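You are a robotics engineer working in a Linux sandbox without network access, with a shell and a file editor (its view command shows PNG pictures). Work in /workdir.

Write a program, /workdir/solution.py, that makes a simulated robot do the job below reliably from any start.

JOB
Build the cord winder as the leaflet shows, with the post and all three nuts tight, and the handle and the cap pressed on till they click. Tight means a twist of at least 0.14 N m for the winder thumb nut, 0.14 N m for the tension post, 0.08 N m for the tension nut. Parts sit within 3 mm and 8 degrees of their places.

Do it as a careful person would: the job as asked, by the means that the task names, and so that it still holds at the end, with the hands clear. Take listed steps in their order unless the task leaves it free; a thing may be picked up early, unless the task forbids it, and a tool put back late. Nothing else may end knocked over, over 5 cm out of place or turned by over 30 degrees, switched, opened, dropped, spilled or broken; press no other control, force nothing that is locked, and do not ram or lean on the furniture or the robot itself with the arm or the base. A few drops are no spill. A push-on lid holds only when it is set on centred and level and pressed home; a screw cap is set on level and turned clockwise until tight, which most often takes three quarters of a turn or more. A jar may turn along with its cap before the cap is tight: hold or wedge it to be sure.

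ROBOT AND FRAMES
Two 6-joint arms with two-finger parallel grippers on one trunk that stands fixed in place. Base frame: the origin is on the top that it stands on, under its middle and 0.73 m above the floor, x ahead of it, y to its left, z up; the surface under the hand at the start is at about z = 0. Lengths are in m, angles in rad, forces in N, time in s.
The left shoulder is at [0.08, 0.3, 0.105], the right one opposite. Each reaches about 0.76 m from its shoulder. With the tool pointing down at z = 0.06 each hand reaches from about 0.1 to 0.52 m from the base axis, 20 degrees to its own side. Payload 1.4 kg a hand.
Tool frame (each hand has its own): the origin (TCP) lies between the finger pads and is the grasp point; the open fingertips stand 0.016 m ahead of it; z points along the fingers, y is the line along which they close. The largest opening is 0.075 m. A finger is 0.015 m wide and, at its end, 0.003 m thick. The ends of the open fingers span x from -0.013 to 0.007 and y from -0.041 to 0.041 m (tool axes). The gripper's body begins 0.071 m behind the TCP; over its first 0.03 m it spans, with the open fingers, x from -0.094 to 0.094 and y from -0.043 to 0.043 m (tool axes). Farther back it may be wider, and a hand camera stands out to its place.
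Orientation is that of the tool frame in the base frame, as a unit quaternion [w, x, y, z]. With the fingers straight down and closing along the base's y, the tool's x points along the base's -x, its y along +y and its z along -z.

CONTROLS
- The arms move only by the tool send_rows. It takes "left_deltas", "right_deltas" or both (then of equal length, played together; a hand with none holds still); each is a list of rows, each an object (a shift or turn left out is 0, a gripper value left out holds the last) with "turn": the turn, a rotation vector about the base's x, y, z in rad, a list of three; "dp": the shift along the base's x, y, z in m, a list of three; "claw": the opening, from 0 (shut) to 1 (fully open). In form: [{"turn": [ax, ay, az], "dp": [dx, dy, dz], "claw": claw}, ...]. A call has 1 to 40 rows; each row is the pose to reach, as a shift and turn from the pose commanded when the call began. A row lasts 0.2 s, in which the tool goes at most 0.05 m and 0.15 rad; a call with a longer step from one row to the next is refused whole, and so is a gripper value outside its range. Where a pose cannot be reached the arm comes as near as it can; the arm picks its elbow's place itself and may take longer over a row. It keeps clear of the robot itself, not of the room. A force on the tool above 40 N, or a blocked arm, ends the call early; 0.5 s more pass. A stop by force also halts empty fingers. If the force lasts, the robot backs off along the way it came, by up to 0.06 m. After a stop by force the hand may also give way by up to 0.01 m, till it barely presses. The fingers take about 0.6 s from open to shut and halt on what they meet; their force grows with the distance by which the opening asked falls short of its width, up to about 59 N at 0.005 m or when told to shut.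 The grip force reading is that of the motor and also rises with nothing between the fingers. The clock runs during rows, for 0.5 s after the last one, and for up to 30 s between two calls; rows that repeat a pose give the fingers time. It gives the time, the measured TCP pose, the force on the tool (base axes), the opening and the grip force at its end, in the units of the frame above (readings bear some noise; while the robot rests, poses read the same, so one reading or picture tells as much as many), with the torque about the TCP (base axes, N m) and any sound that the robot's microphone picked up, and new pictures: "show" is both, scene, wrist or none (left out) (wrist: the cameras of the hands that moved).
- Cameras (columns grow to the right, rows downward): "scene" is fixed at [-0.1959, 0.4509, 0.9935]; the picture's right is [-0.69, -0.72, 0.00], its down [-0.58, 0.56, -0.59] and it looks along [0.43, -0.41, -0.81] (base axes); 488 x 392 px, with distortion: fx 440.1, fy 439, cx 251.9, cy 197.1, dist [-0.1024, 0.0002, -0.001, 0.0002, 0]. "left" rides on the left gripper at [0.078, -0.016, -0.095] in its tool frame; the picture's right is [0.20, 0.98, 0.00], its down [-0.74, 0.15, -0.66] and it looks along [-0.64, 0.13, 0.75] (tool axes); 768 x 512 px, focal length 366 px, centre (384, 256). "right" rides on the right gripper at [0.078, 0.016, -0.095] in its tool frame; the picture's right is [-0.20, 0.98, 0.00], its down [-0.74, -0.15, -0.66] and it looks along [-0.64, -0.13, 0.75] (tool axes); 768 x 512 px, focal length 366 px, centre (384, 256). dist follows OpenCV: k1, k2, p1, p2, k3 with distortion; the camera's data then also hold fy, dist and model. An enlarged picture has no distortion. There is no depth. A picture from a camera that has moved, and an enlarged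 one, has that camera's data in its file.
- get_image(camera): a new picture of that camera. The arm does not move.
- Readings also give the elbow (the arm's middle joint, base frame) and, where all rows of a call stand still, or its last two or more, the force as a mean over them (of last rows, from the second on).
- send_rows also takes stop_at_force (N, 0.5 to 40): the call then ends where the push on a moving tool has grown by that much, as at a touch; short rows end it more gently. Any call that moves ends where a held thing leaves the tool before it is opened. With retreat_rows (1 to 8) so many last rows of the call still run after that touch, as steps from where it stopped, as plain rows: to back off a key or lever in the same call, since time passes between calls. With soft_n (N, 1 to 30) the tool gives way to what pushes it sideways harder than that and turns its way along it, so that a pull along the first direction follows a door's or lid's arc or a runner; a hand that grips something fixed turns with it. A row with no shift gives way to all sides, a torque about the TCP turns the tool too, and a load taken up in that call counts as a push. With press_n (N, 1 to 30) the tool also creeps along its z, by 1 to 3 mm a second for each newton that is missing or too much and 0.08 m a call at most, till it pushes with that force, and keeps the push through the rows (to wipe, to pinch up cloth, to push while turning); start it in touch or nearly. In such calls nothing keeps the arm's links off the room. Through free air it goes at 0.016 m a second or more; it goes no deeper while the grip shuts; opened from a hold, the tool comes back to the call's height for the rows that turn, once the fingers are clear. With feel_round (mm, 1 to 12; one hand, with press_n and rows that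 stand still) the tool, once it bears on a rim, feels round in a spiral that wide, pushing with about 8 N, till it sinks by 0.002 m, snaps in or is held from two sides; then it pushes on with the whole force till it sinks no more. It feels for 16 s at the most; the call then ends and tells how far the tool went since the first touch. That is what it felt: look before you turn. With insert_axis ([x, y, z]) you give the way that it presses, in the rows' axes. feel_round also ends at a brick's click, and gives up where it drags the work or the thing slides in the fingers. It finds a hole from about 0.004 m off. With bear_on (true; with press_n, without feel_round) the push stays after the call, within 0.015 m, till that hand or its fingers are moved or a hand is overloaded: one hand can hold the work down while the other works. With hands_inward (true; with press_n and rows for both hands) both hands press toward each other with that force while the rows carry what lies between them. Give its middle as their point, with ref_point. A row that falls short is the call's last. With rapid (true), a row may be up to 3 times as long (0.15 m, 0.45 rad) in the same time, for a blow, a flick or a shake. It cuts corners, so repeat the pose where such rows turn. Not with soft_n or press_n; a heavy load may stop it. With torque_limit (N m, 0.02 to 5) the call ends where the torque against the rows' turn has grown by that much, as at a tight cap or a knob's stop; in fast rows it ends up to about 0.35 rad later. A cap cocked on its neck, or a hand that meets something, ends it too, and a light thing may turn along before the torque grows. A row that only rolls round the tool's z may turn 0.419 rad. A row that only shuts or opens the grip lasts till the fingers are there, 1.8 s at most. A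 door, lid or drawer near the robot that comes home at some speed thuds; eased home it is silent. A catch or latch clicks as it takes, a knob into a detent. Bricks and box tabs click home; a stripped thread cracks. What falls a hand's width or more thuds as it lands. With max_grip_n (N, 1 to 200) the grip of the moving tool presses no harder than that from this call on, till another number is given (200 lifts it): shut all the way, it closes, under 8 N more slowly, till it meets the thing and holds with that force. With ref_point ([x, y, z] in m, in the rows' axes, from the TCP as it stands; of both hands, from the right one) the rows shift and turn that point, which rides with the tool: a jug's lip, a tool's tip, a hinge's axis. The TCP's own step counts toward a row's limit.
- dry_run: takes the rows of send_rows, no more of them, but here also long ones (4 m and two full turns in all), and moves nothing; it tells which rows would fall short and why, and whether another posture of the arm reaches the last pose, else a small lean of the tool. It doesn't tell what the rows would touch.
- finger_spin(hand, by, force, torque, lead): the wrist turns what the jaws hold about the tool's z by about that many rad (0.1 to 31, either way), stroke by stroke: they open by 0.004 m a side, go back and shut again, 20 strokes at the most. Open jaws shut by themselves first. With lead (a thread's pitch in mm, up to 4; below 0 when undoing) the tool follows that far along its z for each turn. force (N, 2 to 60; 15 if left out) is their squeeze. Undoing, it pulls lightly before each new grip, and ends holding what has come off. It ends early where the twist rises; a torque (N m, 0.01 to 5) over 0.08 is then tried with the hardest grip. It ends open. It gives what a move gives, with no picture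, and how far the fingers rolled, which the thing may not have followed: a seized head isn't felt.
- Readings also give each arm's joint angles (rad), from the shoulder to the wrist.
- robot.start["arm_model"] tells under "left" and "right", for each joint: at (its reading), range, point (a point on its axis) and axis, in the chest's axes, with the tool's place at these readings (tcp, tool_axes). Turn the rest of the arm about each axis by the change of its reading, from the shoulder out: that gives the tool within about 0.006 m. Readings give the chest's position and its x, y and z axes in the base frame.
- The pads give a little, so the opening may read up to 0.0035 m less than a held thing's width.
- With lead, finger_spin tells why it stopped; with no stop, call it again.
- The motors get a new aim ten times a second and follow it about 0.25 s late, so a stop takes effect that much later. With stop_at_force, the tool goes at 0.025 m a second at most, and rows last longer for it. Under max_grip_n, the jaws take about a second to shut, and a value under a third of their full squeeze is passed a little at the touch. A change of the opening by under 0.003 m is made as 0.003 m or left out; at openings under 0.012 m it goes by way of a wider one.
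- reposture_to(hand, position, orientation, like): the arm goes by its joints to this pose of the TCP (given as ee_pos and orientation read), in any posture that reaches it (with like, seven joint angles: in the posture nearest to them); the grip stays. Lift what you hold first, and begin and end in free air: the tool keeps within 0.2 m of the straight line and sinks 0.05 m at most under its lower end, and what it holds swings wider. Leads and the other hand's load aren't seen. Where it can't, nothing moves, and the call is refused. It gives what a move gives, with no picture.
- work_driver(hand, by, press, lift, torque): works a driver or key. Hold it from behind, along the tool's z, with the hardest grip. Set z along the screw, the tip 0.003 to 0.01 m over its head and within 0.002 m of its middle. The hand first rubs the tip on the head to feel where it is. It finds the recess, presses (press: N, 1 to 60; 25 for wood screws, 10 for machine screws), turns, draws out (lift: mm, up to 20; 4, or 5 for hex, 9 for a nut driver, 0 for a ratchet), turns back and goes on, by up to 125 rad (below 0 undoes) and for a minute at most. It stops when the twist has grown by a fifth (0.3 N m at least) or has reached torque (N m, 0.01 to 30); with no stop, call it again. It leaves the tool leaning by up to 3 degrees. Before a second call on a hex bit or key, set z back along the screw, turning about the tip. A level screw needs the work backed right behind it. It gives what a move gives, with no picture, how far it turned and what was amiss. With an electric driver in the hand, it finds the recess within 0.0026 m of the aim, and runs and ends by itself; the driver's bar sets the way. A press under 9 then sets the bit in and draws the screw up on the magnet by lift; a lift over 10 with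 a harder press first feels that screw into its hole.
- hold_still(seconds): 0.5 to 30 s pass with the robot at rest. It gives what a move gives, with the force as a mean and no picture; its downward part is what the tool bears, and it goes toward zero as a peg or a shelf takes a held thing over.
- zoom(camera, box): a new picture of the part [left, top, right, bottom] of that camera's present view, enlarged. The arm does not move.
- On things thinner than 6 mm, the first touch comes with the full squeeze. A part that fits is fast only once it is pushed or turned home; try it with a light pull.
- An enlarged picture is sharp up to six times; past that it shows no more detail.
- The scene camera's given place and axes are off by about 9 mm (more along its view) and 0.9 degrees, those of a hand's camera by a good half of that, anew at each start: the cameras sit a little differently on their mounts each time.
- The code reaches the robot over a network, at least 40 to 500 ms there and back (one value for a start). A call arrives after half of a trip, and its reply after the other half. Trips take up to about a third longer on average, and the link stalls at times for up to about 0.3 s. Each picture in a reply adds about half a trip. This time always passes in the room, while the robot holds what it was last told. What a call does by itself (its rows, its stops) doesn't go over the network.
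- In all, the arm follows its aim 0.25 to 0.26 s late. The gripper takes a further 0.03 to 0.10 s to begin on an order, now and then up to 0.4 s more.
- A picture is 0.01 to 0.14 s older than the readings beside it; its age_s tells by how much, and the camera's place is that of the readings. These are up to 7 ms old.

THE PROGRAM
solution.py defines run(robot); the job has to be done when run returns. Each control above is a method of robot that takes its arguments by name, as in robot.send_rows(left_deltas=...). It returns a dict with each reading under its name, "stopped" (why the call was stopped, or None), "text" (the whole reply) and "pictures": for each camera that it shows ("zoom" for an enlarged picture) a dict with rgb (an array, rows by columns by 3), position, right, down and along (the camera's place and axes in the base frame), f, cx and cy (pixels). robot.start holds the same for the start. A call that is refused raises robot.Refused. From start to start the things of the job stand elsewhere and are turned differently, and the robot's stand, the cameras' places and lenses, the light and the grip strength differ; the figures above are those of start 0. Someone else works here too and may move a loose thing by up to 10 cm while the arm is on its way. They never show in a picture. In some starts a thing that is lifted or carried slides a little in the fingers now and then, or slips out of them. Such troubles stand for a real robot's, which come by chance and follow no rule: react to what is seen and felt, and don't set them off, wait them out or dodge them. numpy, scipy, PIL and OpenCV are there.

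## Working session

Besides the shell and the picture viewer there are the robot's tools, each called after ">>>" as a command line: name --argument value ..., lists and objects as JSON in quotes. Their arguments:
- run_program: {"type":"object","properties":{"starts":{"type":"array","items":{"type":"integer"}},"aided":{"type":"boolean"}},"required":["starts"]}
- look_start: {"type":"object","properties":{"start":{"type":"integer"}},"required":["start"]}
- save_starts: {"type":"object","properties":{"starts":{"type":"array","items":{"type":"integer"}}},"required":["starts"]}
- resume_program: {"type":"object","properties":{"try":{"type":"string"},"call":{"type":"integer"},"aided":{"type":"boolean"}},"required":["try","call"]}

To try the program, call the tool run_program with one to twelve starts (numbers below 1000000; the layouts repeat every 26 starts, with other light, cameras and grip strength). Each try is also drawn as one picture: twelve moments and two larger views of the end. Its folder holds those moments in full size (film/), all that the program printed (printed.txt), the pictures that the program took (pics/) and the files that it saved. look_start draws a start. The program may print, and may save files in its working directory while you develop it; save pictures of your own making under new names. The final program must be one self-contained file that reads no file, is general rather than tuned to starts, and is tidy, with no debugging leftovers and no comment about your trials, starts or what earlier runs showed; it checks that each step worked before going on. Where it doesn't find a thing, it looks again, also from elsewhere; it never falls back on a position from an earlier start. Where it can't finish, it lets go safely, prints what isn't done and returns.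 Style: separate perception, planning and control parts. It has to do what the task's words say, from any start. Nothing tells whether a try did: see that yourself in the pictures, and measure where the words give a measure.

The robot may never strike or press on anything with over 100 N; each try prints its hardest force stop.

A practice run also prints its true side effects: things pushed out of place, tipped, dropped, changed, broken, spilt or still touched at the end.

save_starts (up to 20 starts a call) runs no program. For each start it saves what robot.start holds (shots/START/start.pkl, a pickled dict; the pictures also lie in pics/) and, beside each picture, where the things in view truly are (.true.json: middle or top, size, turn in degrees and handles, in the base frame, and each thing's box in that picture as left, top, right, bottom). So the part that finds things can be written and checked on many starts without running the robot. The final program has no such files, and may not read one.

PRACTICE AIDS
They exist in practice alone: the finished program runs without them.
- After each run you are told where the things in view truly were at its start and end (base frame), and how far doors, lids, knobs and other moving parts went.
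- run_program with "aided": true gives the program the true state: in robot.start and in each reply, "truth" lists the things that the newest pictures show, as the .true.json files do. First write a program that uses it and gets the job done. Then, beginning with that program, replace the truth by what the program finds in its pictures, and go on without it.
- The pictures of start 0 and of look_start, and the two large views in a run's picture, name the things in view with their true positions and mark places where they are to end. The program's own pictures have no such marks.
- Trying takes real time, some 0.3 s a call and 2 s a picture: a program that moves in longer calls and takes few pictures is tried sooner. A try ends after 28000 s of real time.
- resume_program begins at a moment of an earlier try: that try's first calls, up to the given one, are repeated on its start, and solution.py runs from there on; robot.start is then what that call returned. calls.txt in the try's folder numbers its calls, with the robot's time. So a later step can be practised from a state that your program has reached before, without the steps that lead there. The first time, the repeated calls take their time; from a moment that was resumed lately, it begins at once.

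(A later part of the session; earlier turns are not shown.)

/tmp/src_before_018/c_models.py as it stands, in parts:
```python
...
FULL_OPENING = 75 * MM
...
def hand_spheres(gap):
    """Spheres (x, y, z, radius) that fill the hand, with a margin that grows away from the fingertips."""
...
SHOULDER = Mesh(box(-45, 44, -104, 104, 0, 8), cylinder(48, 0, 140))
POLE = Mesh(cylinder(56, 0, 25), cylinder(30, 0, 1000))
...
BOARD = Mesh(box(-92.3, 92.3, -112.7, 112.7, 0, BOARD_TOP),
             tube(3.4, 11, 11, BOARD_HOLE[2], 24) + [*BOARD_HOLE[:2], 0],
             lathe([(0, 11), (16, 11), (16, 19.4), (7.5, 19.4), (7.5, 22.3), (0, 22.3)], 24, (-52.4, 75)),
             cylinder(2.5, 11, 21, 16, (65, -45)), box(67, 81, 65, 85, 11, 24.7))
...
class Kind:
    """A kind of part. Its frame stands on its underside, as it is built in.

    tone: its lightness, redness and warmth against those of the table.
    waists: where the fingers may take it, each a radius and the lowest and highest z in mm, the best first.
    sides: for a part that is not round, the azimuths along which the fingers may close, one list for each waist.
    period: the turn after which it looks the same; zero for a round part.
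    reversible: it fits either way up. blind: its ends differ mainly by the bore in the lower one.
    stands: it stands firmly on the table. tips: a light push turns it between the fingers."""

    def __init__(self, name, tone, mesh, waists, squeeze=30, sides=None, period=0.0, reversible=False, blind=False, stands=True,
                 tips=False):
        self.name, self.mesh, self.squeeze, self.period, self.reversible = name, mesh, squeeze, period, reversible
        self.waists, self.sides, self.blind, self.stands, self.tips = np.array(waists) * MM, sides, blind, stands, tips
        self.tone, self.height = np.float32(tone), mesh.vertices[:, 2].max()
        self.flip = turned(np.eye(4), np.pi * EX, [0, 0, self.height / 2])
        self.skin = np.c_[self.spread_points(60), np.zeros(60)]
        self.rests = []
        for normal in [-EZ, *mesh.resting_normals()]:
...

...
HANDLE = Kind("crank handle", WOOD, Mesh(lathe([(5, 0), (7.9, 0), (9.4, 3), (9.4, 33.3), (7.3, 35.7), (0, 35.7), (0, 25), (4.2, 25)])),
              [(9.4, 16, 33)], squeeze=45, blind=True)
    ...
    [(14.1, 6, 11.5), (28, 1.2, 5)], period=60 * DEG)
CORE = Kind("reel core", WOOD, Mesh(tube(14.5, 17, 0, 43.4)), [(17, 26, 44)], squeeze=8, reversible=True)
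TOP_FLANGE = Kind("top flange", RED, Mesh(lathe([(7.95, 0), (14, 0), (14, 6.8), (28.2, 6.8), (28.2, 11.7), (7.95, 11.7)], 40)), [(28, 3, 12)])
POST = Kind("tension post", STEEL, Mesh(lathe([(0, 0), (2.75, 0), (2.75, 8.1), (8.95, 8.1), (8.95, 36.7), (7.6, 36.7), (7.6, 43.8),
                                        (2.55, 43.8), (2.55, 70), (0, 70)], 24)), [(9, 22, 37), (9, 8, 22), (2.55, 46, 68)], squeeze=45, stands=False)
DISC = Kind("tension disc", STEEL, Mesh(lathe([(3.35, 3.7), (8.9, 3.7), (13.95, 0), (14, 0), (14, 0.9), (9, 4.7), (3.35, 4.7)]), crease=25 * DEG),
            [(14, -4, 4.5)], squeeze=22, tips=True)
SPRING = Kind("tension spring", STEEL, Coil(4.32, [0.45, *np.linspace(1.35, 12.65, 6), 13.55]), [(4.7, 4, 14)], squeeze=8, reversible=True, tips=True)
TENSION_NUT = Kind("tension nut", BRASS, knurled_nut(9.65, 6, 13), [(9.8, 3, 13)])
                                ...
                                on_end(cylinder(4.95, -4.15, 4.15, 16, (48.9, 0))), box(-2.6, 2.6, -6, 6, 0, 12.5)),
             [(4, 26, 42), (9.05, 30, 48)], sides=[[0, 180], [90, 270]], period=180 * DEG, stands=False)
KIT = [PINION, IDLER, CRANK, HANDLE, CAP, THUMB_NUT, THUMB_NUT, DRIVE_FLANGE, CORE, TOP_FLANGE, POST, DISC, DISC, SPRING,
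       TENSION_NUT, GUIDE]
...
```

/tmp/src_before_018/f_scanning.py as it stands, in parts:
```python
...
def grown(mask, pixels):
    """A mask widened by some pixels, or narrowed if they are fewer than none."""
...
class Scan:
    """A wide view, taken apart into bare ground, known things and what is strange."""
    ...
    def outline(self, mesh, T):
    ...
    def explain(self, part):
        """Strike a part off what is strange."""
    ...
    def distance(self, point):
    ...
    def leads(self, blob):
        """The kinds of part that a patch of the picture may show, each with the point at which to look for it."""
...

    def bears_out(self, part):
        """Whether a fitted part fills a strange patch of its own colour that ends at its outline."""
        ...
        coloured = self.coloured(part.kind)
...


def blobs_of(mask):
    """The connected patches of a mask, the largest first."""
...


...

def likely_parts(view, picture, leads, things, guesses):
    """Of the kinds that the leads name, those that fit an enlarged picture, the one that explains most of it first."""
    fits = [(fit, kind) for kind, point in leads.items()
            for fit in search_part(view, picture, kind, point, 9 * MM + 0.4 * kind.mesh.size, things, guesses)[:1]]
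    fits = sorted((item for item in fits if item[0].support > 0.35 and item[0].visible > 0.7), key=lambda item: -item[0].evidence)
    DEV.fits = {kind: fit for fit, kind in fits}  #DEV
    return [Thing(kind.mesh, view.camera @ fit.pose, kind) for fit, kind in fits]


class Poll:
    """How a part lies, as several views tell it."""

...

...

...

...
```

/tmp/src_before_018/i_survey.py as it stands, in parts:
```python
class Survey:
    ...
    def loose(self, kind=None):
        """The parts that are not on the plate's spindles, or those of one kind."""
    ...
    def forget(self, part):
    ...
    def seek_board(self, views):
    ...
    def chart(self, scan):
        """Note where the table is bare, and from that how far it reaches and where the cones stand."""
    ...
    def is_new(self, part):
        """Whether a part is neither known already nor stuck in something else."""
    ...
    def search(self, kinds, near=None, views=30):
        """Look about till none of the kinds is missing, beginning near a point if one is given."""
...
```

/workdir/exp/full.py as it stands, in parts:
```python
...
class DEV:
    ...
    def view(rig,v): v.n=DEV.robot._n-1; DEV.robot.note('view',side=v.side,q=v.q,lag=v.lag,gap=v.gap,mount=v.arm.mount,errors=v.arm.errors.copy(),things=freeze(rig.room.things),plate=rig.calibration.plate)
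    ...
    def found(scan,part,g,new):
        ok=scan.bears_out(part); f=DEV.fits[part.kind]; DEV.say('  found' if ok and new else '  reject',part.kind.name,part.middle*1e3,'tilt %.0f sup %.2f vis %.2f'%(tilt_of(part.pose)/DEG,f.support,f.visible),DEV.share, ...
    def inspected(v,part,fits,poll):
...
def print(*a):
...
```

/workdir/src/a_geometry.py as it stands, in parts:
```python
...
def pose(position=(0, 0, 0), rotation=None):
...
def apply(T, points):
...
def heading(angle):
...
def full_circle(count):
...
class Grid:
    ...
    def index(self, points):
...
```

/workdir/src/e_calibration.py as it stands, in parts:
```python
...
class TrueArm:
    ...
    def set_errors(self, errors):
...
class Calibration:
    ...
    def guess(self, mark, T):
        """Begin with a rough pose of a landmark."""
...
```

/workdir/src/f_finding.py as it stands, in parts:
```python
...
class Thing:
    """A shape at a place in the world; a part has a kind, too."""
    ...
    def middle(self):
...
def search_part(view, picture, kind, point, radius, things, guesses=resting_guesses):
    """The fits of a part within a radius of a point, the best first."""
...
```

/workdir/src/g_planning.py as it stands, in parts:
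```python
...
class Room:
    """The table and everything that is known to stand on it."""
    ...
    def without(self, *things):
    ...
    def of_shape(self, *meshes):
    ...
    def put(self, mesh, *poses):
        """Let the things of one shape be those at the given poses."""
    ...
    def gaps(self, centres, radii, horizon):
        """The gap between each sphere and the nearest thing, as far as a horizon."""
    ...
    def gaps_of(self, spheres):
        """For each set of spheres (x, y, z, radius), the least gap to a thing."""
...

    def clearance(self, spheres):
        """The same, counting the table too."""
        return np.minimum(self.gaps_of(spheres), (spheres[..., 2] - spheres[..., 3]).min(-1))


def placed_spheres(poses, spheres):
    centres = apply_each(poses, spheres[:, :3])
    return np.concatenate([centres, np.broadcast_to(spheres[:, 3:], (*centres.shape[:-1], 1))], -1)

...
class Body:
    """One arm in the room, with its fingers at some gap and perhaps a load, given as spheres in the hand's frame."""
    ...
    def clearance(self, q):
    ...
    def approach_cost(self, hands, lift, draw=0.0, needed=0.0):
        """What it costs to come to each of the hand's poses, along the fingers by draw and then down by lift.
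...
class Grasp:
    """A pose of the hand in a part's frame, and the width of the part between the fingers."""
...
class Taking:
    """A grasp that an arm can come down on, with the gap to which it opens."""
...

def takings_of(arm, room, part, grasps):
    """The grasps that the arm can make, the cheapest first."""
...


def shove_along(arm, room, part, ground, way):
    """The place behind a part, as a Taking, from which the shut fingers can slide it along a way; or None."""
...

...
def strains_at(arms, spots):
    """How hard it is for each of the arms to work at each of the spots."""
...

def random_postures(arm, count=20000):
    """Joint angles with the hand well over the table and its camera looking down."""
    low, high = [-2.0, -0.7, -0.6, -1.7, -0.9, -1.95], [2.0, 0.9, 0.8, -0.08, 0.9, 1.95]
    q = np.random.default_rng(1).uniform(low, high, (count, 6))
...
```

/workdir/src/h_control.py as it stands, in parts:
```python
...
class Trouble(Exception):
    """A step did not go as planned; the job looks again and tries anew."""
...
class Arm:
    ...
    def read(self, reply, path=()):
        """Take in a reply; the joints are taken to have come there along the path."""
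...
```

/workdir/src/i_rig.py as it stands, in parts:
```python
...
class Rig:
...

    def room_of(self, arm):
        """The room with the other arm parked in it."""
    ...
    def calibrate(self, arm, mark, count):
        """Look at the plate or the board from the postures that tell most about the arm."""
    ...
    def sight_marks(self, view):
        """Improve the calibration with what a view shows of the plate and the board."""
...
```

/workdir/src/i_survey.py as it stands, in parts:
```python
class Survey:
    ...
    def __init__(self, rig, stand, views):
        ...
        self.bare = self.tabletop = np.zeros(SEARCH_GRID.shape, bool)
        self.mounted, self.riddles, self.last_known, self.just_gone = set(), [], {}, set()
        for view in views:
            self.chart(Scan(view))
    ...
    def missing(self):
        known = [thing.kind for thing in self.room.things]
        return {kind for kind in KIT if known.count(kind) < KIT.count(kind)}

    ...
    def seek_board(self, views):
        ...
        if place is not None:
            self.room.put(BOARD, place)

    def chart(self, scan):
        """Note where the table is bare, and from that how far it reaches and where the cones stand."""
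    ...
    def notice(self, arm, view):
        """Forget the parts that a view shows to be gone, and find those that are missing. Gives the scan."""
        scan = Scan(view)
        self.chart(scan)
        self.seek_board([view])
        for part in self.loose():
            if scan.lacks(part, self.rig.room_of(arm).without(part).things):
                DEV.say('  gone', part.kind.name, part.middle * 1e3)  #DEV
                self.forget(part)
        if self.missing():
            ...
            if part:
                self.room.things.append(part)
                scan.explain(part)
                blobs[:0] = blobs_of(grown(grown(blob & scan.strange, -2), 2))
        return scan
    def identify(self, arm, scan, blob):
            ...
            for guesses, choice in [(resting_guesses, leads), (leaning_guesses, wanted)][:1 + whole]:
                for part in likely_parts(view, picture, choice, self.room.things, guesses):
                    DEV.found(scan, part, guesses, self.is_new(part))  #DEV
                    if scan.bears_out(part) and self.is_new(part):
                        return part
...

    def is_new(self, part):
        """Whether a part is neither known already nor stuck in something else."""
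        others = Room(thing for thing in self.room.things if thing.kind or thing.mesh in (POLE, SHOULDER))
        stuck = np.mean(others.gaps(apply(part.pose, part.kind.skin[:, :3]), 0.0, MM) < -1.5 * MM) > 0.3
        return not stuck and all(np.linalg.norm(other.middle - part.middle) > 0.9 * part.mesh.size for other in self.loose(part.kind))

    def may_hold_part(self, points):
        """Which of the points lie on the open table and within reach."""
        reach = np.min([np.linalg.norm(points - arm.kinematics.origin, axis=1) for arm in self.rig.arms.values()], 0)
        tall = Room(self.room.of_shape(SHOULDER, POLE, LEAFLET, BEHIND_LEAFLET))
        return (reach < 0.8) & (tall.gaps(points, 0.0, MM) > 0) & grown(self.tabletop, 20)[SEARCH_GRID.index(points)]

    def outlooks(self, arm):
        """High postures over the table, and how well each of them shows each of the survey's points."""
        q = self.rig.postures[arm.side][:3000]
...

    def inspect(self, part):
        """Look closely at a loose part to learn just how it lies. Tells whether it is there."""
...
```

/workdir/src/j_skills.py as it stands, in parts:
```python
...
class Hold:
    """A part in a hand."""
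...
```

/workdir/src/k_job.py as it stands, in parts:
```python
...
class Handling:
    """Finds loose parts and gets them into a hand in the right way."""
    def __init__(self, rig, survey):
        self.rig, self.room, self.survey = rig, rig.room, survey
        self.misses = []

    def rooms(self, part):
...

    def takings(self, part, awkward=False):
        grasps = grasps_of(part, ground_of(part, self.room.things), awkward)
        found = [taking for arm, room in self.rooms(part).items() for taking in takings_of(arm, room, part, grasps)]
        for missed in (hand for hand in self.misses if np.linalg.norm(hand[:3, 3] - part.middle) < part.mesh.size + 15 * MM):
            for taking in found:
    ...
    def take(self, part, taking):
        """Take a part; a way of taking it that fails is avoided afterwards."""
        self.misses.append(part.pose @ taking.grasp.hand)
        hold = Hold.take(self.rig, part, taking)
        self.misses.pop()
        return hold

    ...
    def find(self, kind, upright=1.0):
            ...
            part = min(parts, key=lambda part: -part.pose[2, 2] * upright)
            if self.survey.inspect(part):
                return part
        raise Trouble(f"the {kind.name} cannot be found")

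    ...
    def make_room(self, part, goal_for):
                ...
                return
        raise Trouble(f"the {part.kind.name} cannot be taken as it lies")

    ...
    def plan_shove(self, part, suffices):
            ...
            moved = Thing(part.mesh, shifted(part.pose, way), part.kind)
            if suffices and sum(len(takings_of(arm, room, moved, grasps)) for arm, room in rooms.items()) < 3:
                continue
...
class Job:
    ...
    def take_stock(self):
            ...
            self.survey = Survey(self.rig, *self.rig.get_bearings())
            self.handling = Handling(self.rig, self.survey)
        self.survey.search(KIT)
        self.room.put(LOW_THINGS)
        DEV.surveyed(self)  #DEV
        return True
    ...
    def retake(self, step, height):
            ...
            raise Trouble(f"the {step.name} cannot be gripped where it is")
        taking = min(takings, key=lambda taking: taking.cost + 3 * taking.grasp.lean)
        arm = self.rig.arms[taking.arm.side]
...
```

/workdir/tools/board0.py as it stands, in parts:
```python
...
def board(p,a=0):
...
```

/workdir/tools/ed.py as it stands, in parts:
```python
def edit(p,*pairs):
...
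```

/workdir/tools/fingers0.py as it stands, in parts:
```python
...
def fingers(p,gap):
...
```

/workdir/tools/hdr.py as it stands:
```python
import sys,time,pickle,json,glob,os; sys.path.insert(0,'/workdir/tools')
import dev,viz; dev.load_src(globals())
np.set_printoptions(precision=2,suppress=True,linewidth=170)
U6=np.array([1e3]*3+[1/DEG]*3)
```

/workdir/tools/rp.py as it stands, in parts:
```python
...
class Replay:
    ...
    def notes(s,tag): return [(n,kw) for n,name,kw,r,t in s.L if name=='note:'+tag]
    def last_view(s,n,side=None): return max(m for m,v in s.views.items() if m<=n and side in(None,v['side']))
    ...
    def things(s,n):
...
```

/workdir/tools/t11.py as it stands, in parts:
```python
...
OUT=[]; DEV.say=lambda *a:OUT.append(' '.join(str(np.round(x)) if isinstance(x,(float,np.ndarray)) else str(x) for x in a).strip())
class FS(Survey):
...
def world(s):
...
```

```bash
cd /workdir && cat tools/t16.py tools/t17.py tools/t18.py; cat tools/rp.py; grep -n "board sup\|PRINT\|STEP" runs/017_start36/log.txt | cut -c1-150 | head -70
```

```text
# replay the calibration with/without the board and compare fitted parts with the truth
exec(open('/workdir/tools/rp.py').read())
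class DEV:
    U6=np.array([1e3]*3+[1/DEG]*3)
    def say(*a): pass
KN={'thumb nut':'winder thumb nut'}
for run in sys.argv[1:]:
    R=Replay(run); C=Calibration(R.start); ns=sorted(R.views)
    for s in C.arms: C.arms[s].mount=R.views[R.last_view(10**6,s)]['mount']
    first=min(n for n,kw in R.notes('found')); board=next(T for n in ns for k,T in R.views[n]['things'] if k=='BOARD').astype(float)
    notes={}
    for n,kw in R.notes('inspect')+R.notes('refit'): notes[kw['view']]=(n,kw)
    old,new=[],[]
    for n in ns:
        v=R.views[n]; view=View(C.arms[v['side']],v['q'],v['lag'],v['gap'],R.pic(n))
        if n>first-3 and not C.anchored: C.anchor(); C.guess(BOARD,board)
        for m in (PLATE,BOARD)[:max(len(C.marks),1)]: sight_mark(C,view,m,[t for t in R.things(n) if t.kind])
        if n in notes and notes[n][1]['fit'] and notes[n][1]['fit'][1]>0.5:
            m,kw=notes[n]; kind=KBN[kw['kind']]; pc=apply(kw['fit'][0],kind.mesh.centre)
            tr=[np.array(t['centre']) for t in R.calls[n][2].get('truth',[]) if t['name']==KN.get(kind.name,kind.name)]
            if not tr: continue
            out=[]
            for cam in (R.arm(n,errors=kw['errors']).camera(v['q'],v['lag']),view.camera):
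                p=apply(cam,pc); t=min(tr,key=lambda t:np.linalg.norm(t-p)); s=p-cam[:3,3]; p=p+s*(t-p)[2]/s[2]; out.append((p-t)[:2]*1e3)
            old.append(out[0]); new.append(out[1])
            if max(np.linalg.norm(out[0]),np.linalg.norm(out[1]))>14 and len(sys.argv)<3: print(n,kind.name,t*1e3,*out)
    f=lambda a: np.percentile(np.linalg.norm(a-np.median(a,0),axis=1),[50,90,100])
    print(run,len(old),'old',f(np.array(old)),'new',f(np.array(new)),np.median(old,0),np.median(new,0))
# collect free 6-dof fits of plate, board and large parts with their true places
exec(open('/workdir/tools/rp.py').read())
for run in sys.argv[1:]:
    R=Replay(run); out=[]
    notes={kw['view']:(n,kw) for n,kw in R.notes('found')+R.notes('inspect')+R.notes('refit') if kw['fit'] and kw['fit'][1]>0.5 and kw['kind'] in('drive flange','top flange','cord guide','idler gear','crank wheel','reel pinion','reel core','thumb nut','tension nut')}
    for n,v in R.views.items():
        view=R.view(n); things=R.things(n); back=inv(view.camera); others=[(t.mesh,back@t.pose) for t in things if t.kind]
        for t in things:
            if t.mesh in (PLATE,BOARD):
                f=fit_in_view(view,t.mesh,t.pose,spread_of(8*MM,2*DEG),(14,10,7,4,2.5,2,2),others=others,count=800)
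                if f.support>0.6 and f.visible>0.3: out.append((n,v['side'],v['q'],v['lag'],name_of(t),f.pose,f.information,None))
        if n in notes:
            m,kw=notes[n]; kind=KBN[kw['kind']]; p=apply(view.camera@kw['fit'][0],kind.mesh.centre)
            tr=[t for t in R.calls[n][2].get('truth',[]) if t['name'].endswith(kind.name) and t['tilt']<2 and np.linalg.norm(t['centre']-p)<0.04]
            if tr and R.calls[m][0]=='zoom':
                T=kw['fit'][0]; f=fit_closely(R.pic(m),kind.mesh,T,T,spread_of(20*MM,10*DEG),hiding(view,[t for t in things if t.kind is not kind],p,kind.mesh.size))
                if f.support>0.55 and tilt_of(view.camera@f.pose)<0.1: out.append((n,v['side'],v['q'],v['lag'],kind.name,f.pose,f.information,np.array(tr[0]['centre'])))
    last={s:R.views[R.last_view(10**6,s)] for s in('left','right')}
    pickle.dump((R.start,out,last),open('/tmp/cal_%s.pkl'%run,'wb')); print(run,len(out))
exec(open('/workdir/tools/rp.py').read())
from scipy.optimize import least_squares
np.set_printoptions(precision=1)
for run in sys.argv[2:]:
  start,out,last=pickle.load(open('/tmp/cal_%s.pkl'%run,'rb')); side='right'
  out=[o for o in out if o[1]==side]; A=TrueArm(side,start); A.mount=last[side]['mount']; A.set_errors(last[side]['errors'])
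  P0={k:np.median([[*(T:=A.camera(o[2],o[3])@o[5])[:2,3],azimuth(T[:3,0])] for o in out if o[4]==k],0) for k in('PLATE','BOARD')}
  W=[]
  for n,s,q,lag,name,T,I,c in out:
      cam=A.camera(q,lag); S=A.sensitivity(q,lag,(cam@T)[:3,3])[:,:6]; C=np.linalg.inv(in_axes(cam[:3,:3],I)+np.eye(6)*1e-3)+S@S.T*1.2e-3**2+spread_of(0.25*MM if c is None else 0.6*MM,1e-3 if c is None else 5e-3)
      if c is not None: C[5,5]+=100
      W.append(np.linalg.cholesky(np.linalg.inv(C)).T)
  N=len(TrueArm.SPREAD)
  for mode in sys.argv[1].split(','):
    ex={'none':np.zeros(12)+1e-9,'gain':np.r_[[0.02]*6,[1e-9]*6],'len':np.r_[[1e-9]*6,[4*MM]*6],'sin':np.ones(12)*DEG,'sag':np.zeros(12)+1e-9}[mode]
    SP=TrueArm.SPREAD.copy()
    if mode=='sag': SP[12:16]*=4
    def res(x,raw=False):
        A.set_errors(x[:N]*SP); e=x[N:N+12]*ex; Q=np.array([o[2] for o in out]); LG=np.array([o[3] for o in out])
        Q2=Q+(e[:6]*np.sin(Q)+e[6:]*(np.cos(Q)-1) if mode=='sin' else e[:6]*Q); cams=A.camera(Q2,LG)
        if mode=='len':
            L=A.links(Q2,LG); cams[:,:3,3]+=L[:,1,:3,:3]@e[6:9]+L[:,2,:3,:3]@e[9:]
        r=[];rw=[]
        for o,cam,w in zip(out,cams,W):
            seen=cam@o[5]
            if o[7] is None: p=P0[o[4]]+(x[-6:-3] if o[4]=='PLATE' else x[-3:])*0.01; d=difference(seen,upright(p[0],p[1],0,p[2]))
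            else: d=np.r_[apply(seen,KBN[o[4]].mesh.centre)-o[7],swing_between(EZ,seen[:3,2])]
            r.append(w@d); rw.append(d)
        return np.array(rw) if raw else np.r_[x[:N+12],np.concatenate(r)]
    s=least_squares(res,np.zeros(N+18),loss='soft_l1',f_scale=2,max_nfev=15)
    print(run,mode,len(out),'cost %.0f prior %.0f'%(2*s.cost,(s.x[:N+12]**2).sum()),'off',A.offsets/DEG,'sag',A.sag/DEG,'base',A.errors[16:19]*1e3,A.errors[19:22]/DEG,s.x[N:N+12] if mode in('gain','len','sin') else '')
    d=res(s.x,True); far=[i for i,o in enumerate(out) if o[2][2]<-0.6]; print('   far',len(far),d[far].mean(0)*[1e3,1e3,1e3,57,57,57], 'plate est-true',(P0['PLATE']-(P0['PLATE']+s.x[-6:-3]*0.01))*[1e3,1e3,57])
  e=last[side]['errors']; print('   run had off',e[:6]/DEG,'sag',e[12:16]/DEG,'base',e[16:19]*1e3,e[19:22]/DEG)
# replay helpers
import sys; sys.path.insert(0,'/workdir/tools')
import dev,numpy as np,glob,pickle,time
dev.one_thread()
np.set_printoptions(suppress=True,linewidth=200,precision=1)
dev.load_src(globals())
class _D:
    def __getattr__(s,k): return lambda *a,**kw:None
DEV=_D()
KBN={k.name:k for k in KIT}
class Replay:
    def __init__(s,run):
        s.run=run if '/' in run else '/workdir/runs/'+run; s.L=dev.read_log(s.run); s.F=dev.pic_files(s.run)
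        s.start=s.L[0][3]
        for p in s.start['pictures'].values(): p['rgb']=np.zeros((512,768,3),np.uint8)
        s.views={n:kw for n,name,kw,r,t in s.L if name=='note:view'}
        s.calls={n:(name,kw,r) for n,name,kw,r,t in s.L if not name.startswith('note')}
    def notes(s,tag): return [(n,kw) for n,name,kw,r,t in s.L if name=='note:'+tag]
    def last_view(s,n,side=None): return max(m for m,v in s.views.items() if m<=n and side in(None,v['side']))
    def arm(s,n,side=None,errors=None):
        v=s.views[s.last_view(n,side)]; A=TrueArm(v['side'],s.start); A.set_errors(v['errors'] if errors is None else errors); A.mount=v['mount']; return A
    def things(s,n):
        return [Thing(KBN[k].mesh,T.astype(float),KBN[k]) if k in KBN else Thing(globals()[k],T.astype(float)) for k,T in s.views[s.last_view(n)]['things']]
    def pic(s,n):
        cam=next(iter(s.calls[n][2]['pictures'])); p=dict(s.calls[n][2]['pictures'][cam]); p['rgb']=cv2.imread(s.F[n,cam])[:,:,::-1].copy(); return Picture(p)
    def view(s,n,errors=None):
        n=s.last_view(n); v=s.views[n]; return View(s.arm(n,errors=errors),v['q'],v['lag'],v['gap'],s.pic(n))
    def hand(s,n,side):
        A=s.arm(n,side); return A.hand(A.kinematics.from_reply(s.calls[n][2]))
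def name_of(t): return t.kind.name if t.kind else next(n for n,m in globals().items() if m is t.mesh)
28:  84 STEP reel pinion t 242 cpu 87
31:  89 PRINT Trying again, as there is no free way for the right arm
34:  98   board sup 0.34 vis 0.36 [-2.1 -6.1 10.9 -0.3 -0.6 -0.3]
45: 130 STEP idler gear t 329 cpu 99
48: 136   board sup 0.44 vis 0.15 [ 1.2  1.2 -0.2  0.1  0.2 -0. ]
61: 174 STEP crank wheel t 394 cpu 104
64: 179   board sup 0.00 vis 0.00 [-0.  0.  0. -0. -0. -0.]
76: 218 STEP crank handle t 456 cpu 110
80: 227   board sup 0.36 vis 0.78 [-0.5  1.6 -4.1  0.2 -0.4  0.1]
82: 232 PRINT Trying again, as the fingers met something over the crank handle
85: 241   board sup 0.00 vis 0.00 [ 0. -0. -0. -0. -0.  0.]
92: 265   board sup 0.00 vis 0.00 [-0.  0.  0. -0.  0. -0.]
111: 306 STEP idler cap t 607 cpu 125
114: 311   board sup 0.88 vis 0.24 [ 1.1  1.   1.2 -0.3 -0.  -0.1]
126: 337 STEP thumb nut on the crank wheel t 658 cpu 128
129: 342   board sup 0.67 vis 0.29 [ 3.1  0.2 -3.3 -0.   0.   0.1]
154: 457 STEP drive flange t 906 cpu 132
159: 465   board sup 0.08 vis 0.19 [ 0.22  0.88 -0.59 -0.1  -0.37 -0.02]
161: 466 PRINT Trying again, as the right arm cannot reach that far
168: 478   board sup 0.17 vis 0.27 [ 0.2  1.3  1.6 -0.2 -0.4  0.2]
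179: 504   board sup 0.09 vis 0.21 [ 0.3  4.2  0.5  0.2 -0.1  0.3]
181: 505 PRINT Trying again, as the right arm cannot reach that far
185: 513   board sup 0.51 vis 0.09 [ 4.8  2.8 -1.7  0.7  0.1  0.8]
187: 516 PRINT Trying again, as the fingers met something over the drive flange
192: 527   board sup 0.09 vis 0.21 [-1.4 -0.1  0.9 -0.1  0.3  0.1]
194: 528 PRINT Trying again, as the right arm cannot reach that far
198: 537   board sup 0.57 vis 0.09 [ 6.2  1.  -1.5  0.5  0.   0.6]
200: 541 PRINT Trying again, as the fingers met something over the drive flange
204: 551   board sup 0.57 vis 0.07 [ 5.   0.7 -1.9  0.5 -0.   0.6]
206: 555 PRINT Trying again, as the fingers met something over the drive flange
210: 565   board sup 0.54 vis 0.07 [ 5.4  0.8 -0.7  0.5 -0.2  0.6]
212: 569 PRINT Trying again, as the fingers met something over the drive flange
222: 586   board sup 0.09 vis 0.21 [-0.   4.   0.6  0.1 -0.   0.2]
230: 609   board sup 0.05 vis 0.24 [-0.67 -0.44 -0.23 -0.    0.05 -0.02]
232: 610 PRINT Trying again, as the right arm cannot reach that far
238: 625   board sup 0.08 vis 0.23 [-0.5   0.01 -0.34 -0.15 -0.19 -0.03]
240: 626 PRINT Trying again, as the right arm cannot reach that far
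244: 635   board sup 0.46 vis 0.10 [ 2.2  4.6 -2.5  0.6  0.3  0.6]
246: 639 PRINT Trying again, as the fingers met something over the drive flange
250: 649   board sup 0.47 vis 0.10 [ 2.1  4.4 -2.7  0.7  0.3  0.6]
252: 653 PRINT Trying again, as the fingers met something over the drive flange
257: 665   board sup 0.56 vis 0.07 [ 5.4 -0.2 -0.6  0.3 -0.2  0.4]
259: 666 PRINT Trying again, as the right arm cannot reach that far
260: 670 PRINT Not done: drive flange, reel core, top flange, thumb nut on the reel, tension post, lower tension disc, upper tension disc, tension spr
```

```bash
cd /workdir && cat > /tmp/t.py <<'E'
exec(open('/workdir/tools/rp.py').read())
for run in sorted(glob.glob('/workdir/runs/017_*'))+sorted(glob.glob('/workdir/runs/016_*')):
    R=Replay(run); ns=sorted(R.views)
    b=next(n for n in ns if any(k=='BOARD' for k,T in R.views[n]['things'])); T=next(T for k,T in R.views[b]['things'] if k=='BOARD')
    first=min(n for n,kw in R.notes('found'))
    tall=max(n for n in ns if any(k=='TALL_THINGS' for k,T in R.views[n]['things']))
    print(run[-11:],'last bearing view',tall,'board known at',b,'first found',first,T[:2,3]*1e3,R.views[ns[-1]]['plate'][:2,3]*1e3)
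E
python /tmp/t.py
```

```text
017_start26 last bearing view 54 board known at 56 first found 57 [ 293.5 -400.1] [ 281.5 -128.9]
017_start27 last bearing view 49 board known at 52 first found 53 [ 561.7 -292.1] [ 363.5 -106.2]
017_start28 last bearing view 50 board known at 53 first found 54 [ 569.3 -281.5] [ 365.2 -100.7]
017_start29 last bearing view 54 board known at 58 first found 59 [ 566.  -423.1] [ 361.6 -244.1]
017_start30 last bearing view 48 board known at 52 first found 53 [ 304.1 -139.1] [283.1 133. ]
017_start31 last bearing view 52 board known at 54 first found 55 [ 359.6 -544.3] [ 343. -273.]
017_start32 last bearing view 51 board known at 53 first found 54 [ 563.6 -284.3] [ 359.6 -102.7]
017_start33 last bearing view 54 board known at 57 first found 58 [ 584.8 -311.9] [ 350.6 -104.5]
017_start35 last bearing view 53 board known at 56 first found 57 [ 257.8 -437.3] [ 284.2 -121.4]
017_start36 last bearing view 52 board known at 55 first found 56 [ 540.7 -291.2] [ 339.7 -107.2]
017_start37 last bearing view 50 board known at 52 first found 53 [ 561.3 -297.8] [ 361.4 -112. ]
017_start38 last bearing view 52 board known at 55 first found 56 [ 318.4 -561.7] [ 316.1 -289.7]
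/016_start3 last bearing view 55 board known at 58 first found 59 [ 565.4 -423.4] [ 361.3 -243.9]
/016_start8 last bearing view 54 board known at 56 first found 57 [ 352.1 -169.4] [329.4 128.3]
```

```bash
cd /workdir && cat > /tmp/e2.py <<'E'
exec(open('/workdir/tools/ed.py').read())
edit('g_planning.py',
 ("def random_postures(arm, count=20000):","def random_postures(arm, count=28000):"),
 ("[-2.0, -0.7, -0.6, -1.7, -0.9, -1.95], [2.0, 0.9, 0.8, -0.08, 0.9, 1.95]","[-2.0, -0.7, -0.85, -1.7, -0.9, -1.95], [2.0, 1.15, 0.8, -0.08, 0.9, 1.95]"),
 (('def takings_of(','def shove_along'),'''def takings_of(arm, room, part, grasps, leeway=0.0):
    """The grasps that the arm can make even if it is off to any side by a leeway, the cheapest first."""
    found, others = [], room.without(part)
    offsets = np.array([pose(leeway * heading(angle)) for angle in full_circle(6)])
    for span in {grasp.span for grasp in grasps}:
        waiting = [grasp for grasp in grasps if grasp.span == span]
        for extra, spare in enumerate(Grasp.ROOM_TO_TAKE):
            if not waiting:
                break
            gap = min(span + spare, FULL_OPENING)
            hands = part.pose @ np.array([grasp.hand for grasp in waiting])
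            costs = Body(arm, others, gap).approach_cost(hands, Taking.LIFT, Taking.DRAW)
            for i in np.flatnonzero(costs < np.inf):
                if (part.mesh.distance(apply(waiting[i].hand, hand_spheres(gap)[:, :3])).min() < 1.5 * MM
                        or others.clearance(placed_spheres(hands[i], hand_spheres(waiting[i].width))) < -MM
                        or leeway and others.gaps_of(placed_spheres(offsets @ hands[i], hand_spheres(gap))).min() < 0):
                    costs[i] = np.inf
            found += [Taking(arm, g, gap, g.cost + cost + 1.5 * extra) for g, cost in zip(waiting, costs) if cost < np.inf]
            waiting = [g for g, cost in zip(waiting, costs) if cost > 2]
    return sorted(found, key=lambda taking: taking.cost)


'''))
edit('c_models.py',
 ('''    stands: it stands firmly on the table. tips: a light push turns it between the fingers."""''',
  '''    stands: it stands firmly on the table. tips: a light push turns it between the fingers.
    clarity: the least support that its edges have in a picture."""'''),
 ("                 tips=False):","                 tips=False, clarity=0.4):"),
 ("        self.tone, self.height = np.float32(tone), mesh.vertices[:, 2].max()","        self.tone, self.clarity, self.height = np.float32(tone), clarity, mesh.vertices[:, 2].max()"),
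 ("squeeze=8, reversible=True)\nTOP","squeeze=8, reversible=True, clarity=0.58)\nTOP"),
 ("squeeze=45, stands=False)","squeeze=45, stands=False, clarity=0.36)"),
 ("squeeze=22, tips=True)","squeeze=22, tips=True, clarity=0.45)"),
 ("reversible=True, tips=True)","reversible=True, tips=True, clarity=0.34)"),
 ("period=180 * DEG, stands=False)","period=180 * DEG, stands=False, clarity=0.44)"))
edit('f_scanning.py',
 (('    def bears_out','def blobs_of'),'''    def bears_out(self, part, support):
        """Whether a fitted part fills a patch of its own colour that ends at its outline and is strange enough."""
        inside, scale = self.outline(part.mesh, part.pose) & ~self.hand, self.scale(part.middle)
        around = grown(inside, 4 + 5 * MM * scale) & ~grown(inside, 2 + 1.5 * MM * scale)
        coloured = self.coloured(part.kind)
        if not inside.any():
            return False
        DEV.share = np.array([coloured[inside].mean(), self.strange[inside].mean(), (coloured & ~self.known)[around].mean()])  #DEV
        needed = (0.15 if support > 0.5 else 0.3) if part.kind in (HANDLE, CORE, POST) else 0.55
        return coloured[inside].mean() > 0.4 and self.strange[inside].mean() > needed and (coloured & ~self.known)[around].mean() < 0.3


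'''),
 (('def likely_parts','class Poll'),'''def likely_parts(view, picture, leads, things, guesses):
    """Of the kinds that the leads name, the parts that fit an enlarged picture and their supports, the likeliest first."""
    fits = [(fit, kind) for kind, point in leads.items()
            for fit in search_part(view, picture, kind, point, 9 * MM + 0.4 * kind.mesh.size, things, guesses)[:1]
            if fit.support > kind.clarity + 0.05 * (guesses is leaning_guesses) and fit.visible > 0.7]
    fits.sort(key=lambda item: -item[0].evidence)
    DEV.fits = {kind: fit for fit, kind in fits}  #DEV
    return [(Thing(kind.mesh, view.camera @ fit.pose, kind), fit.support) for fit, kind in fits]


'''))
edit('i_survey.py',
 ("        self.mounted, self.riddles, self.last_known, self.just_gone = set(), [], {}, set()\n",
  "        self.mounted, self.riddles, self.last_known, self.just_gone, self.doubted = set(), [], {}, set(), None\n"),
 ("        known = [thing.kind for thing in self.room.things]\n","        known = [thing.kind for thing in self.room.things if thing is not self.doubted]\n"),
 ("            self.room.put(BOARD, place)\n","            self.room.put(BOARD, place)\n            self.rig.calibration.guess(BOARD, place)\n"),
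 ("        scan = Scan(view)\n        self.chart(scan)\n        self.seek_board([view])\n","        self.seek_board([view])\n        self.rig.sight_marks(view)\n        scan = Scan(view)\n        self.chart(scan)\n"),
 ("                for part in likely_parts(view, picture, choice, self.room.things, guesses):\n                    DEV.found(scan, part, guesses, self.is_new(part))  #DEV\n                    if scan.bears_out(part) and",
  "                for part, support in likely_parts(view, picture, choice, self.room.things, guesses):\n                    DEV.found(scan, part, guesses, self.is_new(part))  #DEV\n                    if scan.bears_out(part, support) and"),
 ("                self.room.things.append(part)\n                scan.explain(part)\n","                self.admit(part)\n                scan.explain(part)\n"),
 (('    def is_new','    def may_hold_part'),'''    def is_new(self, part):
        """Whether a part is neither known already nor stuck in something else."""
        others = Room(thing for thing in self.room.things if thing.kind or thing.mesh in (POLE, SHOULDER))
        known = any(np.linalg.norm(other.middle - part.middle) < 0.9 * part.mesh.size for other in self.loose(part.kind))
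        return not known and not others.fills(part)

    def admit(self, part):
        """Take in a part that has been found; smaller ones that would be stuck in it were mistaken."""
        for other in self.loose():
            if other.mesh.size < part.mesh.size and Room([part]).fills(other):
                self.forget(other)
        self.room.things.append(part)

'''),
 ('    def inspect(self, part):','''    def question(self, part):
        """Search for one more part of the same kind; if there is one, the first was mistaken."""
        self.doubted = part
        try:
            self.search([part.kind], views=14)
        finally:
            self.doubted = None
        if sum(thing.kind is part.kind for thing in self.room.things) > KIT.count(part.kind):
            self.forget(part)

    def inspect(self, part):'''))
edit('g_planning.py',
 ('    def clearance(self, spheres):\n        """The same, counting the table too."""\n        return np.minimum(self.gaps_of(spheres), (spheres[..., 2] - spheres[..., 3]).min(-1))\n',
  '    def clearance(self, spheres):\n        """The same, counting the table too."""\n        return np.minimum(self.gaps_of(spheres), (spheres[..., 2] - spheres[..., 3]).min(-1))\n\n    def fills(self, part):\n        """Whether things take up much of the place of a part."""\n        return np.mean(self.gaps(apply(part.pose, part.kind.skin[:, :3]), 0.0, MM) < -1.5 * MM) > 0.3\n'))
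edit('i_rig.py',
 ('    def room_of(self, arm):','''    def nearest(self, point):
        return min(self.arms.values(), key=lambda arm: np.linalg.norm(arm.kinematics.origin - point))

    def room_of(self, arm):'''))
edit('k_job.py',
 ("        self.misses = []\n","        self.misses, self.efforts, self.failures = [], collections.Counter(), collections.Counter()\n"),
 ("    def takings(self, part, awkward=False):","""    def leeway(self, part):
        \"\"\"The room that the fingers need beside a part; it grows while attempts to take the part fail.\"\"\"
        return 1.5 * MM * min(self.failures[part], 3)

    def takings(self, part, awkward=False):"""),
 ("for taking in takings_of(arm, room, part, grasps)]\n        for missed","for taking in takings_of(arm, room, part, grasps, self.leeway(part))]\n        for missed"),
 ("        hold = Hold.take(self.rig, part, taking)\n        self.misses.pop()\n","        self.failures[part] += 1\n        hold = Hold.take(self.rig, part, taking)\n        self.misses.pop()\n        self.failures[part] = self.efforts[part] = 0\n"),
 ("            if self.survey.inspect(part):\n                return part\n","            self.efforts[part] += 1\n            if self.efforts[part] == 5:\n                self.survey.question(part)\n            elif self.survey.inspect(part):\n                return part\n"),
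 ("        raise Trouble(f\"the {part.kind.name} cannot be taken as it lies\")","        if not self.failures.pop(part, 0):\n            raise Trouble(f\"the {part.kind.name} cannot be taken as it lies\")"),
 ("sum(len(takings_of(arm, room, moved, grasps)) for","sum(len(takings_of(arm, room, moved, grasps, self.leeway(part))) for"),
 ("            self.handling = Handling(self.rig, self.survey)\n","            self.handling = Handling(self.rig, self.survey)\n            for board in self.room.of_shape(BOARD):\n                self.rig.calibrate(self.rig.nearest(board.middle), BOARD, 4)\n"),
 ("key=lambda taking: taking.cost + 3 * taking.grasp.lean)","key=lambda taking: taking.cost + 3 * taking.grasp.lean + strains_at([taking.arm], part.middle[None]).item())"))
E
python /tmp/e2.py && sed -i 's/ok=scan.bears_out(part); f=DEV.fits\[part.kind\];/f=DEV.fits[part.kind]; ok=scan.bears_out(part,f.support);/' exp/full.py && tools/useexp.sh exp/full.py && python -c "exec(open('/workdir/solution.py').read())" && cat tools/t11.py | head -60
```

```text
# offline planner test from true poses
exec(open('/workdir/tools/hdr.py').read()); exec(open('tools/surv.py').read()); exec(open('exp/full.py').read().split('def print')[0])
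dev.one_thread(); import builtins
OUT=[]; DEV.say=lambda *a:OUT.append(' '.join(str(np.round(x)) if isinstance(x,(float,np.ndarray)) else str(x) for x in a).strip())
class FS(Survey):
    def __init__(s,rig): s.rig,s.room=rig,rig.room; s.mounted=set(); s.last_known={}; s.tabletop=(SEARCH_GRID.x>-0.1)&(SEARCH_GRID.x<0.8)&(np.abs(SEARCH_GRID.y)<0.75)
    def inspect(s,p): return True
    def search(s,*a): pass
def take(cls,rig,part,t):
    h=cls(rig,rig.arms[t.arm.side],part,t.grasp.closed()); return h
def set_down(s,goal):
    c,T=goal.best(s.arm.model,s.rig.room_of(s.arm),s.grasp); assert c<np.inf
    T=at_rest_(s.kind,T); s.part.pose=T; s.rig.hold=None; s.rig.room.things.append(s.part)
def at_rest_(kind,T):
    down=-T[2,:3]; rest=min(kind.rests,key=lambda r:kind.apart(down,-r[2,:3])); face=-rest[2,:3]
    if not kind.sides: face=np.r_[unit(down[:2])*np.linalg.norm(face[:2]),abs(face[2])*np.sign(down[2]) if kind.reversible else face[2]]
    T=kind.grounded(turned(T,swing_between(T[:3,:3]@face,-EZ),apply(T,kind.mesh.centre)),0.); return T@kind.flip if kind.reversible and T[2,2]<0 else T
def shove(cls,rig,part,t,way): part.pose=shifted(part.pose,way)
Hold.take=classmethod(take); Hold.set_down=set_down; Hold.shove=classmethod(shove)
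def world(s):
    cal,V,truth=load_cal(s); th={t['name']:t for t in truth}; up=lambda t:upright(*t['centre'][:2],0,t['yaw']*DEG)
    class R: start=pickle.load(open('shots/0/start.pkl','rb'))
    job=Job(R); rig=job.rig; rig.calibration=cal
    for sd,a in rig.arms.items(): a.model=cal.arms[sd]; a.kinematics=a.model.kinematics
    stand=up(th['cord winder leaflet']); rig.room.things+=[Thing(LEAFLET,stand@LEAFLET_FACE),Thing(BEHIND_LEAFLET,stand),Thing(PLATE,cal.plate),Thing(BOARD,up(th['winder parts board']))]
    job.survey=FS(rig); job.handling=Handling(rig,job.survey)
    for t in pickle.load(open('/workdir/v/truth.pkl','rb'))[s]:
        k=KN.get(t['name'])
        if 'cone' in t['name']: rig.room.things.append(Thing(CONE,up(t)))
        if k:
            T=pose(rotation=rot(EZ*t['yaw']*DEG)@rot(EX*(180-t['tilt'] if k is DISC else t['tilt'])*DEG)); T=shifted(T,t['centre']-apply(T,k.mesh.centre)); rig.room.things.append(Thing(k.mesh,T,k))
    return rig,job
if __name__=='__main__':
  rng=np.random.default_rng(int(sys.argv[1]))
  for s in (map(int,sys.argv[2:]) if sys.argv[2:] else range(12)):
    rig,job=world(s); res=[]
    for p in job.survey.loose(): p.pose=turned(p.pose,EZ*rng.uniform(0,6.3)*(abs(p.pose[2,2])<.9),p.middle)
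    for st in STEPS:
        OUT.clear(); t0=time.time(); ok=True
        for _ in range(8):
            if job.clear_plate(): break
        try: h=job.handling.fetch(st,functools.partial(job.goal_of,st)); part=h.part; rig.room.things.append(part)
        except Trouble as e: OUT.append('FAIL '+str(e)); part=job.survey.loose(st.kind)[0]
        if len(OUT)>1 or time.time()-t0>5 or float(OUT[0].split()[1])>10: res.append('  %s (%.0fs): %s'%(st.name,time.time()-t0,' | '.join(OUT).replace('plan ','').replace("'",'').replace('right','R').replace('left','L').replace('layover','lay')))
        part.pose=job.seat_of(st)@upright(0,0,0,np.pi*(st.kind is CRANK)); job.placed[st]=part; job.survey.mounted.add(part)
    builtins.print(s,'\n'.join(res),flush=True)
```

```bash
cd /workdir && sed -i 's/s.mounted=set(); s.last_known={};/s.mounted=set(); s.last_known={}; s.doubted=None; s.just_gone=set();/' tools/t11.py && cat tools/surv.py | head -40; (timeout 550 python tools/t11.py 1 0 1 2 3 4 5 > /tmp/o1.txt 2>&1 & timeout 550 python tools/t11.py 1 6 7 8 9 10 11 > /tmp/o2.txt 2>&1; wait); cut -c1-220 /tmp/o1.txt /tmp/o2.txt
```

```text
def load_views(s,run='007'):
    run=f'/workdir/runs/{run}_start{s}'; L=dev.read_log(run); F=dev.pic_files(run)
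    start=dict(L[0][3]); start['pictures']={c:dev.load_pic(run,0,c,L,F) for c in('left','right')}
    cal=Calibration(start); V=[]; truth={}
    qp={sd:a.kinematics.from_reply(start) for sd,a in cal.arms.items()}; lag={sd:np.zeros(6) for sd in qp}
    for n,name,kw,r,t in L:
        if 'left_ee_pos' in r:
            for sd,a in cal.arms.items():
                q=a.kinematics.from_reply(r); lag[sd]=np.clip(lag[sd]-(q-qp[sd])/TrueArm.PLAY,-1,1); qp[sd]=q
                if sd in r.get('pictures',{}):
                    v=View(a,q,lag[sd],r[sd+'_finger_gap'],Picture(dev.load_pic(run,n,sd,L,F))); v.n=n; v.tiles=lambda n=n:[dev.load_pic(run,n+i,'zoom',L,F) for i in(1,2,3,4)]; V.append(v)
        tr=r.get('truth')
        if tr:
            for th in (tr if isinstance(tr,list) else sum(tr.values(),[])): truth[th['name'],tuple(th['centre'])]=th
    return cal,V,list(truth.values())
def load_cal(s):
    cal,V,truth=load_views(s); st,cov,sg,mounts=pickle.load(open('/workdir/v/cals.pkl','rb'))[s]
    cal.state,cal.covariance=st,cov; cal.plate=upright(*st[:2],0,st[2])
    cal.sightings=[(a,b,c,Fit(d['pose'],d['information'],d['support'],d['visible'],1),e) for a,b,c,d,e in sg]
    for sd,a in cal.arms.items(): a.mount=mounts[sd]; a.set_errors(st[cal.slots[sd]])
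    return cal,V,truth
NAMES={'crank wheel':'crank','idler gear':'idler','reel pinion':'pinion','drive flange':'dflange','reel core':'core','top flange':'tflange','tension disc':'disc','tension spring':'spring','cord guide':'guide','winder thumb nut':'nut','idler cap':'cap','crank handle':'handle','tension post':'post','tension nut':'tnut'}
picture count differs left 0 8
picture count differs right 0 8
picture count differs scene 0 3
picture count differs zoom 0 56
picture count differs left 0 8
picture count differs right 0 8
picture count differs scene 0 3
picture count differs zoom 0 56
Traceback (most recent call last):
  File "/workdir/tools/t11.py", line 36, in <module>
    rig,job=world(s); res=[]
            ~~~~~^^^
  File "/workdir/tools/t11.py", line 21, in world
    cal,V,truth=load_cal(s); th={t['name']:t for t in truth}; up=lambda t:upright(*t['centre'][:2],0,t['yaw']*DEG)
                ~~~~~~~~^^^
  File "<string>", line 17, in load_cal
  File "<string>", line 3, in load_views
  File "/workdir/tools/dev.py", line 44, in load_pic
    p=dict(r['pictures'][cam]); p['rgb']=cv2.imread(F[n,cam])[:,:,::-1].copy()
                                                    ~^^^^^^^
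KeyError: (0, 'left')
picture count differs left 0 8
picture count differs right 0 8
picture count differs scene 0 3
picture count differs zoom 0 56
picture count differs left 0 8
picture count differs right 0 8
picture count differs scene 0 3
picture count differs zoom 0 56
Traceback (most recent call last):
  File "/workdir/tools/t11.py", line 36, in <module>
    rig,job=world(s); res=[]
            ~~~~~^^^
  File "/workdir/tools/t11.py", line 21, in world
    cal,V,truth=load_cal(s); th={t['name']:t for t in truth}; up=lambda t:upright(*t['centre'][:2],0,t['yaw']*DEG)
                ~~~~~~~~^^^
  File "<string>", line 17, in load_cal
  File "<string>", line 3, in load_views
  File "/workdir/tools/dev.py", line 44, in load_pic
    p=dict(r['pictures'][cam]); p['rgb']=cv2.imread(F[n,cam])[:,:,::-1].copy()
                                                    ~^^^^^^^
KeyError: (0, 'left')
```

```bash
cd /workdir && python - <<'E'
s=open('tools/t11.py').read()
a=s.index("def world(s):"); b=s.index("if __name__")
s=s[:a]+'''def world(run):
    R=Replay(run); n=int(next(l for l in open(R.run+'/log.txt') if 'STEP' in l).split()[0]); n=min(m for m in R.views if m>n)
    job=Job(R); rig=job.rig; cal=rig.calibration
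    for sd,a in cal.arms.items(): v=R.views[R.last_view(n,sd)]; a.set_errors(v['errors']); a.mount=v['mount']
    cal.guess(PLATE,R.views[n]['plate']); rig.room.things=R.things(n)
    job.survey=FS(rig); job.handling=Handling(rig,job.survey)
    return rig,job
'''+s[b:]
s=s.replace("exec(open('/workdir/tools/hdr.py').read()); exec(open('tools/surv.py').read());","exec(open('/workdir/tools/rp.py').read());")
s=s.replace("(map(int,sys.argv[2:]) if sys.argv[2:] else range(12))","sys.argv[2:]")
s=s.replace("        OUT.clear(); t0","        if not job.survey.loose(st.kind): continue\n        OUT.clear(); t0")
open('tools/t11.py','w').write(s)
E
(timeout 550 python tools/t11.py 1 017_start2{6,7,8,9} 017_start3{0,1} 016_start8 > /tmp/o1.txt 2>&1 & timeout 550 python tools/t11.py 1 017_start3{2,3,5,6,7,8} > /tmp/o2.txt 2>&1; wait); cut -c1-250 /tmp/o1.txt /tmp/o2.txt
```

```text
017_start26   crank handle (3s): 10.7 (L, 98) lay | 7.0 (R, 45)
017_start27   tension post (3s): 15.3 (R, 131) lay | 7.6 (R, 54)
  lower tension disc (32s): inf None | FAIL the tension disc cannot be taken as it lies
017_start28   reel pinion (3s): aside tension spring R 0 | 3.4 (R, 16)
  tension post (3s): 17.2 (R, 49) lay | 6.9 (R, 45)
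017_start29   crank handle (2s): 11.5 (R, 66) lay | 7.0 (R, 45)
  tension post (2s): 10.6 (R, 90) lay | 6.9 (R, 45)
  tension spring (3s): 8.3 (R, 139) lay | 2.9 (R, 0)
  cord guide (12s): 23.4 (R, 52) lay | 2.7 (R, 8)
017_start30   reel pinion (2s): aside drive flange L 8 | 3.6 (L, 8)
  crank handle (2s): 9.9 (L, 90) lay | 7.1 (L, 45)
  tension post (4s): 15.0 (L, 132) lay | 7.0 (R, 45)
  lower tension disc (49s): inf None | FAIL the tension disc cannot be taken as it lies
017_start31   crank handle (4s): 9.6 (R, 90) lay | 6.9 (R, 45)
  tension spring (9s): 12.5 (R, 90) lay | 9.6 (R, 45) lay | 2.6 (R, 8)
016_start8   reel pinion (3s): aside reel core L 0 | 3.2 (L, 16)
  tension post (4s): 11.7 (R, 82) lay | 7.1 (R, 45)
  lower tension disc (36s): inf None | FAIL the tension disc cannot be taken as it lies
017_start32   reel pinion (2s): aside drive flange R 0 | 4.5 (L, 30)
  crank handle (10s): inf None | shove crank handle L [ 22. -82.   0.] 14.0 | 9.6 (R, 90) lay | 6.9 (L, 45)
  thumb nut on the reel (1s): inf None | shove thumb nut R [-74. -42.   0.] 47.0 | 6.3 (R, 32)
  tension post (3s): 9.8 (R, 90) lay | 7.0 (R, 45)
017_start33   reel pinion (4s): aside tension post R 90 | 3.4 (R, 16)
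  thumb nut on the reel (3s): 14.7 (R, 135) lay | 6.9 (R, 45)
  tension post (4s): 9.4 (R, 90) lay | 6.9 (R, 45)
017_start35   reel pinion (3s): aside tension post R 90 | aside tension nut R 56 | 3.1 (R, 16)
  reel core (4s): 8.4 (R, 81) lay | 5.1 (L, 45)
  lower tension disc (45s): inf None | FAIL the tension disc cannot be taken as it lies
017_start36   crank handle (5s): 9.6 (R, 90) lay | 6.9 (L, 45)
  drive flange (10s): inf None | aside cord guide R 52 | inf None | shove drive flange R [-24.  -6.   0.] 47.0 | 6.6 (R, 41)
017_start37   top flange (2s): inf None | shove top flange R [-60. -60.   0.] 42.0 | 4.6 (R, 37)
  thumb nut on the reel (3s): 14.8 (R, 135) lay | 7.3 (R, 54)
  tension post (3s): 11.1 (R, 90) lay | 7.3 (R, 54)
017_start38   reel pinion (4s): aside reel core R 0 | 3.1 (R, 16)
  crank wheel (3s): 5.5 (L, 0) lay | 2.7 (R, 0)
```

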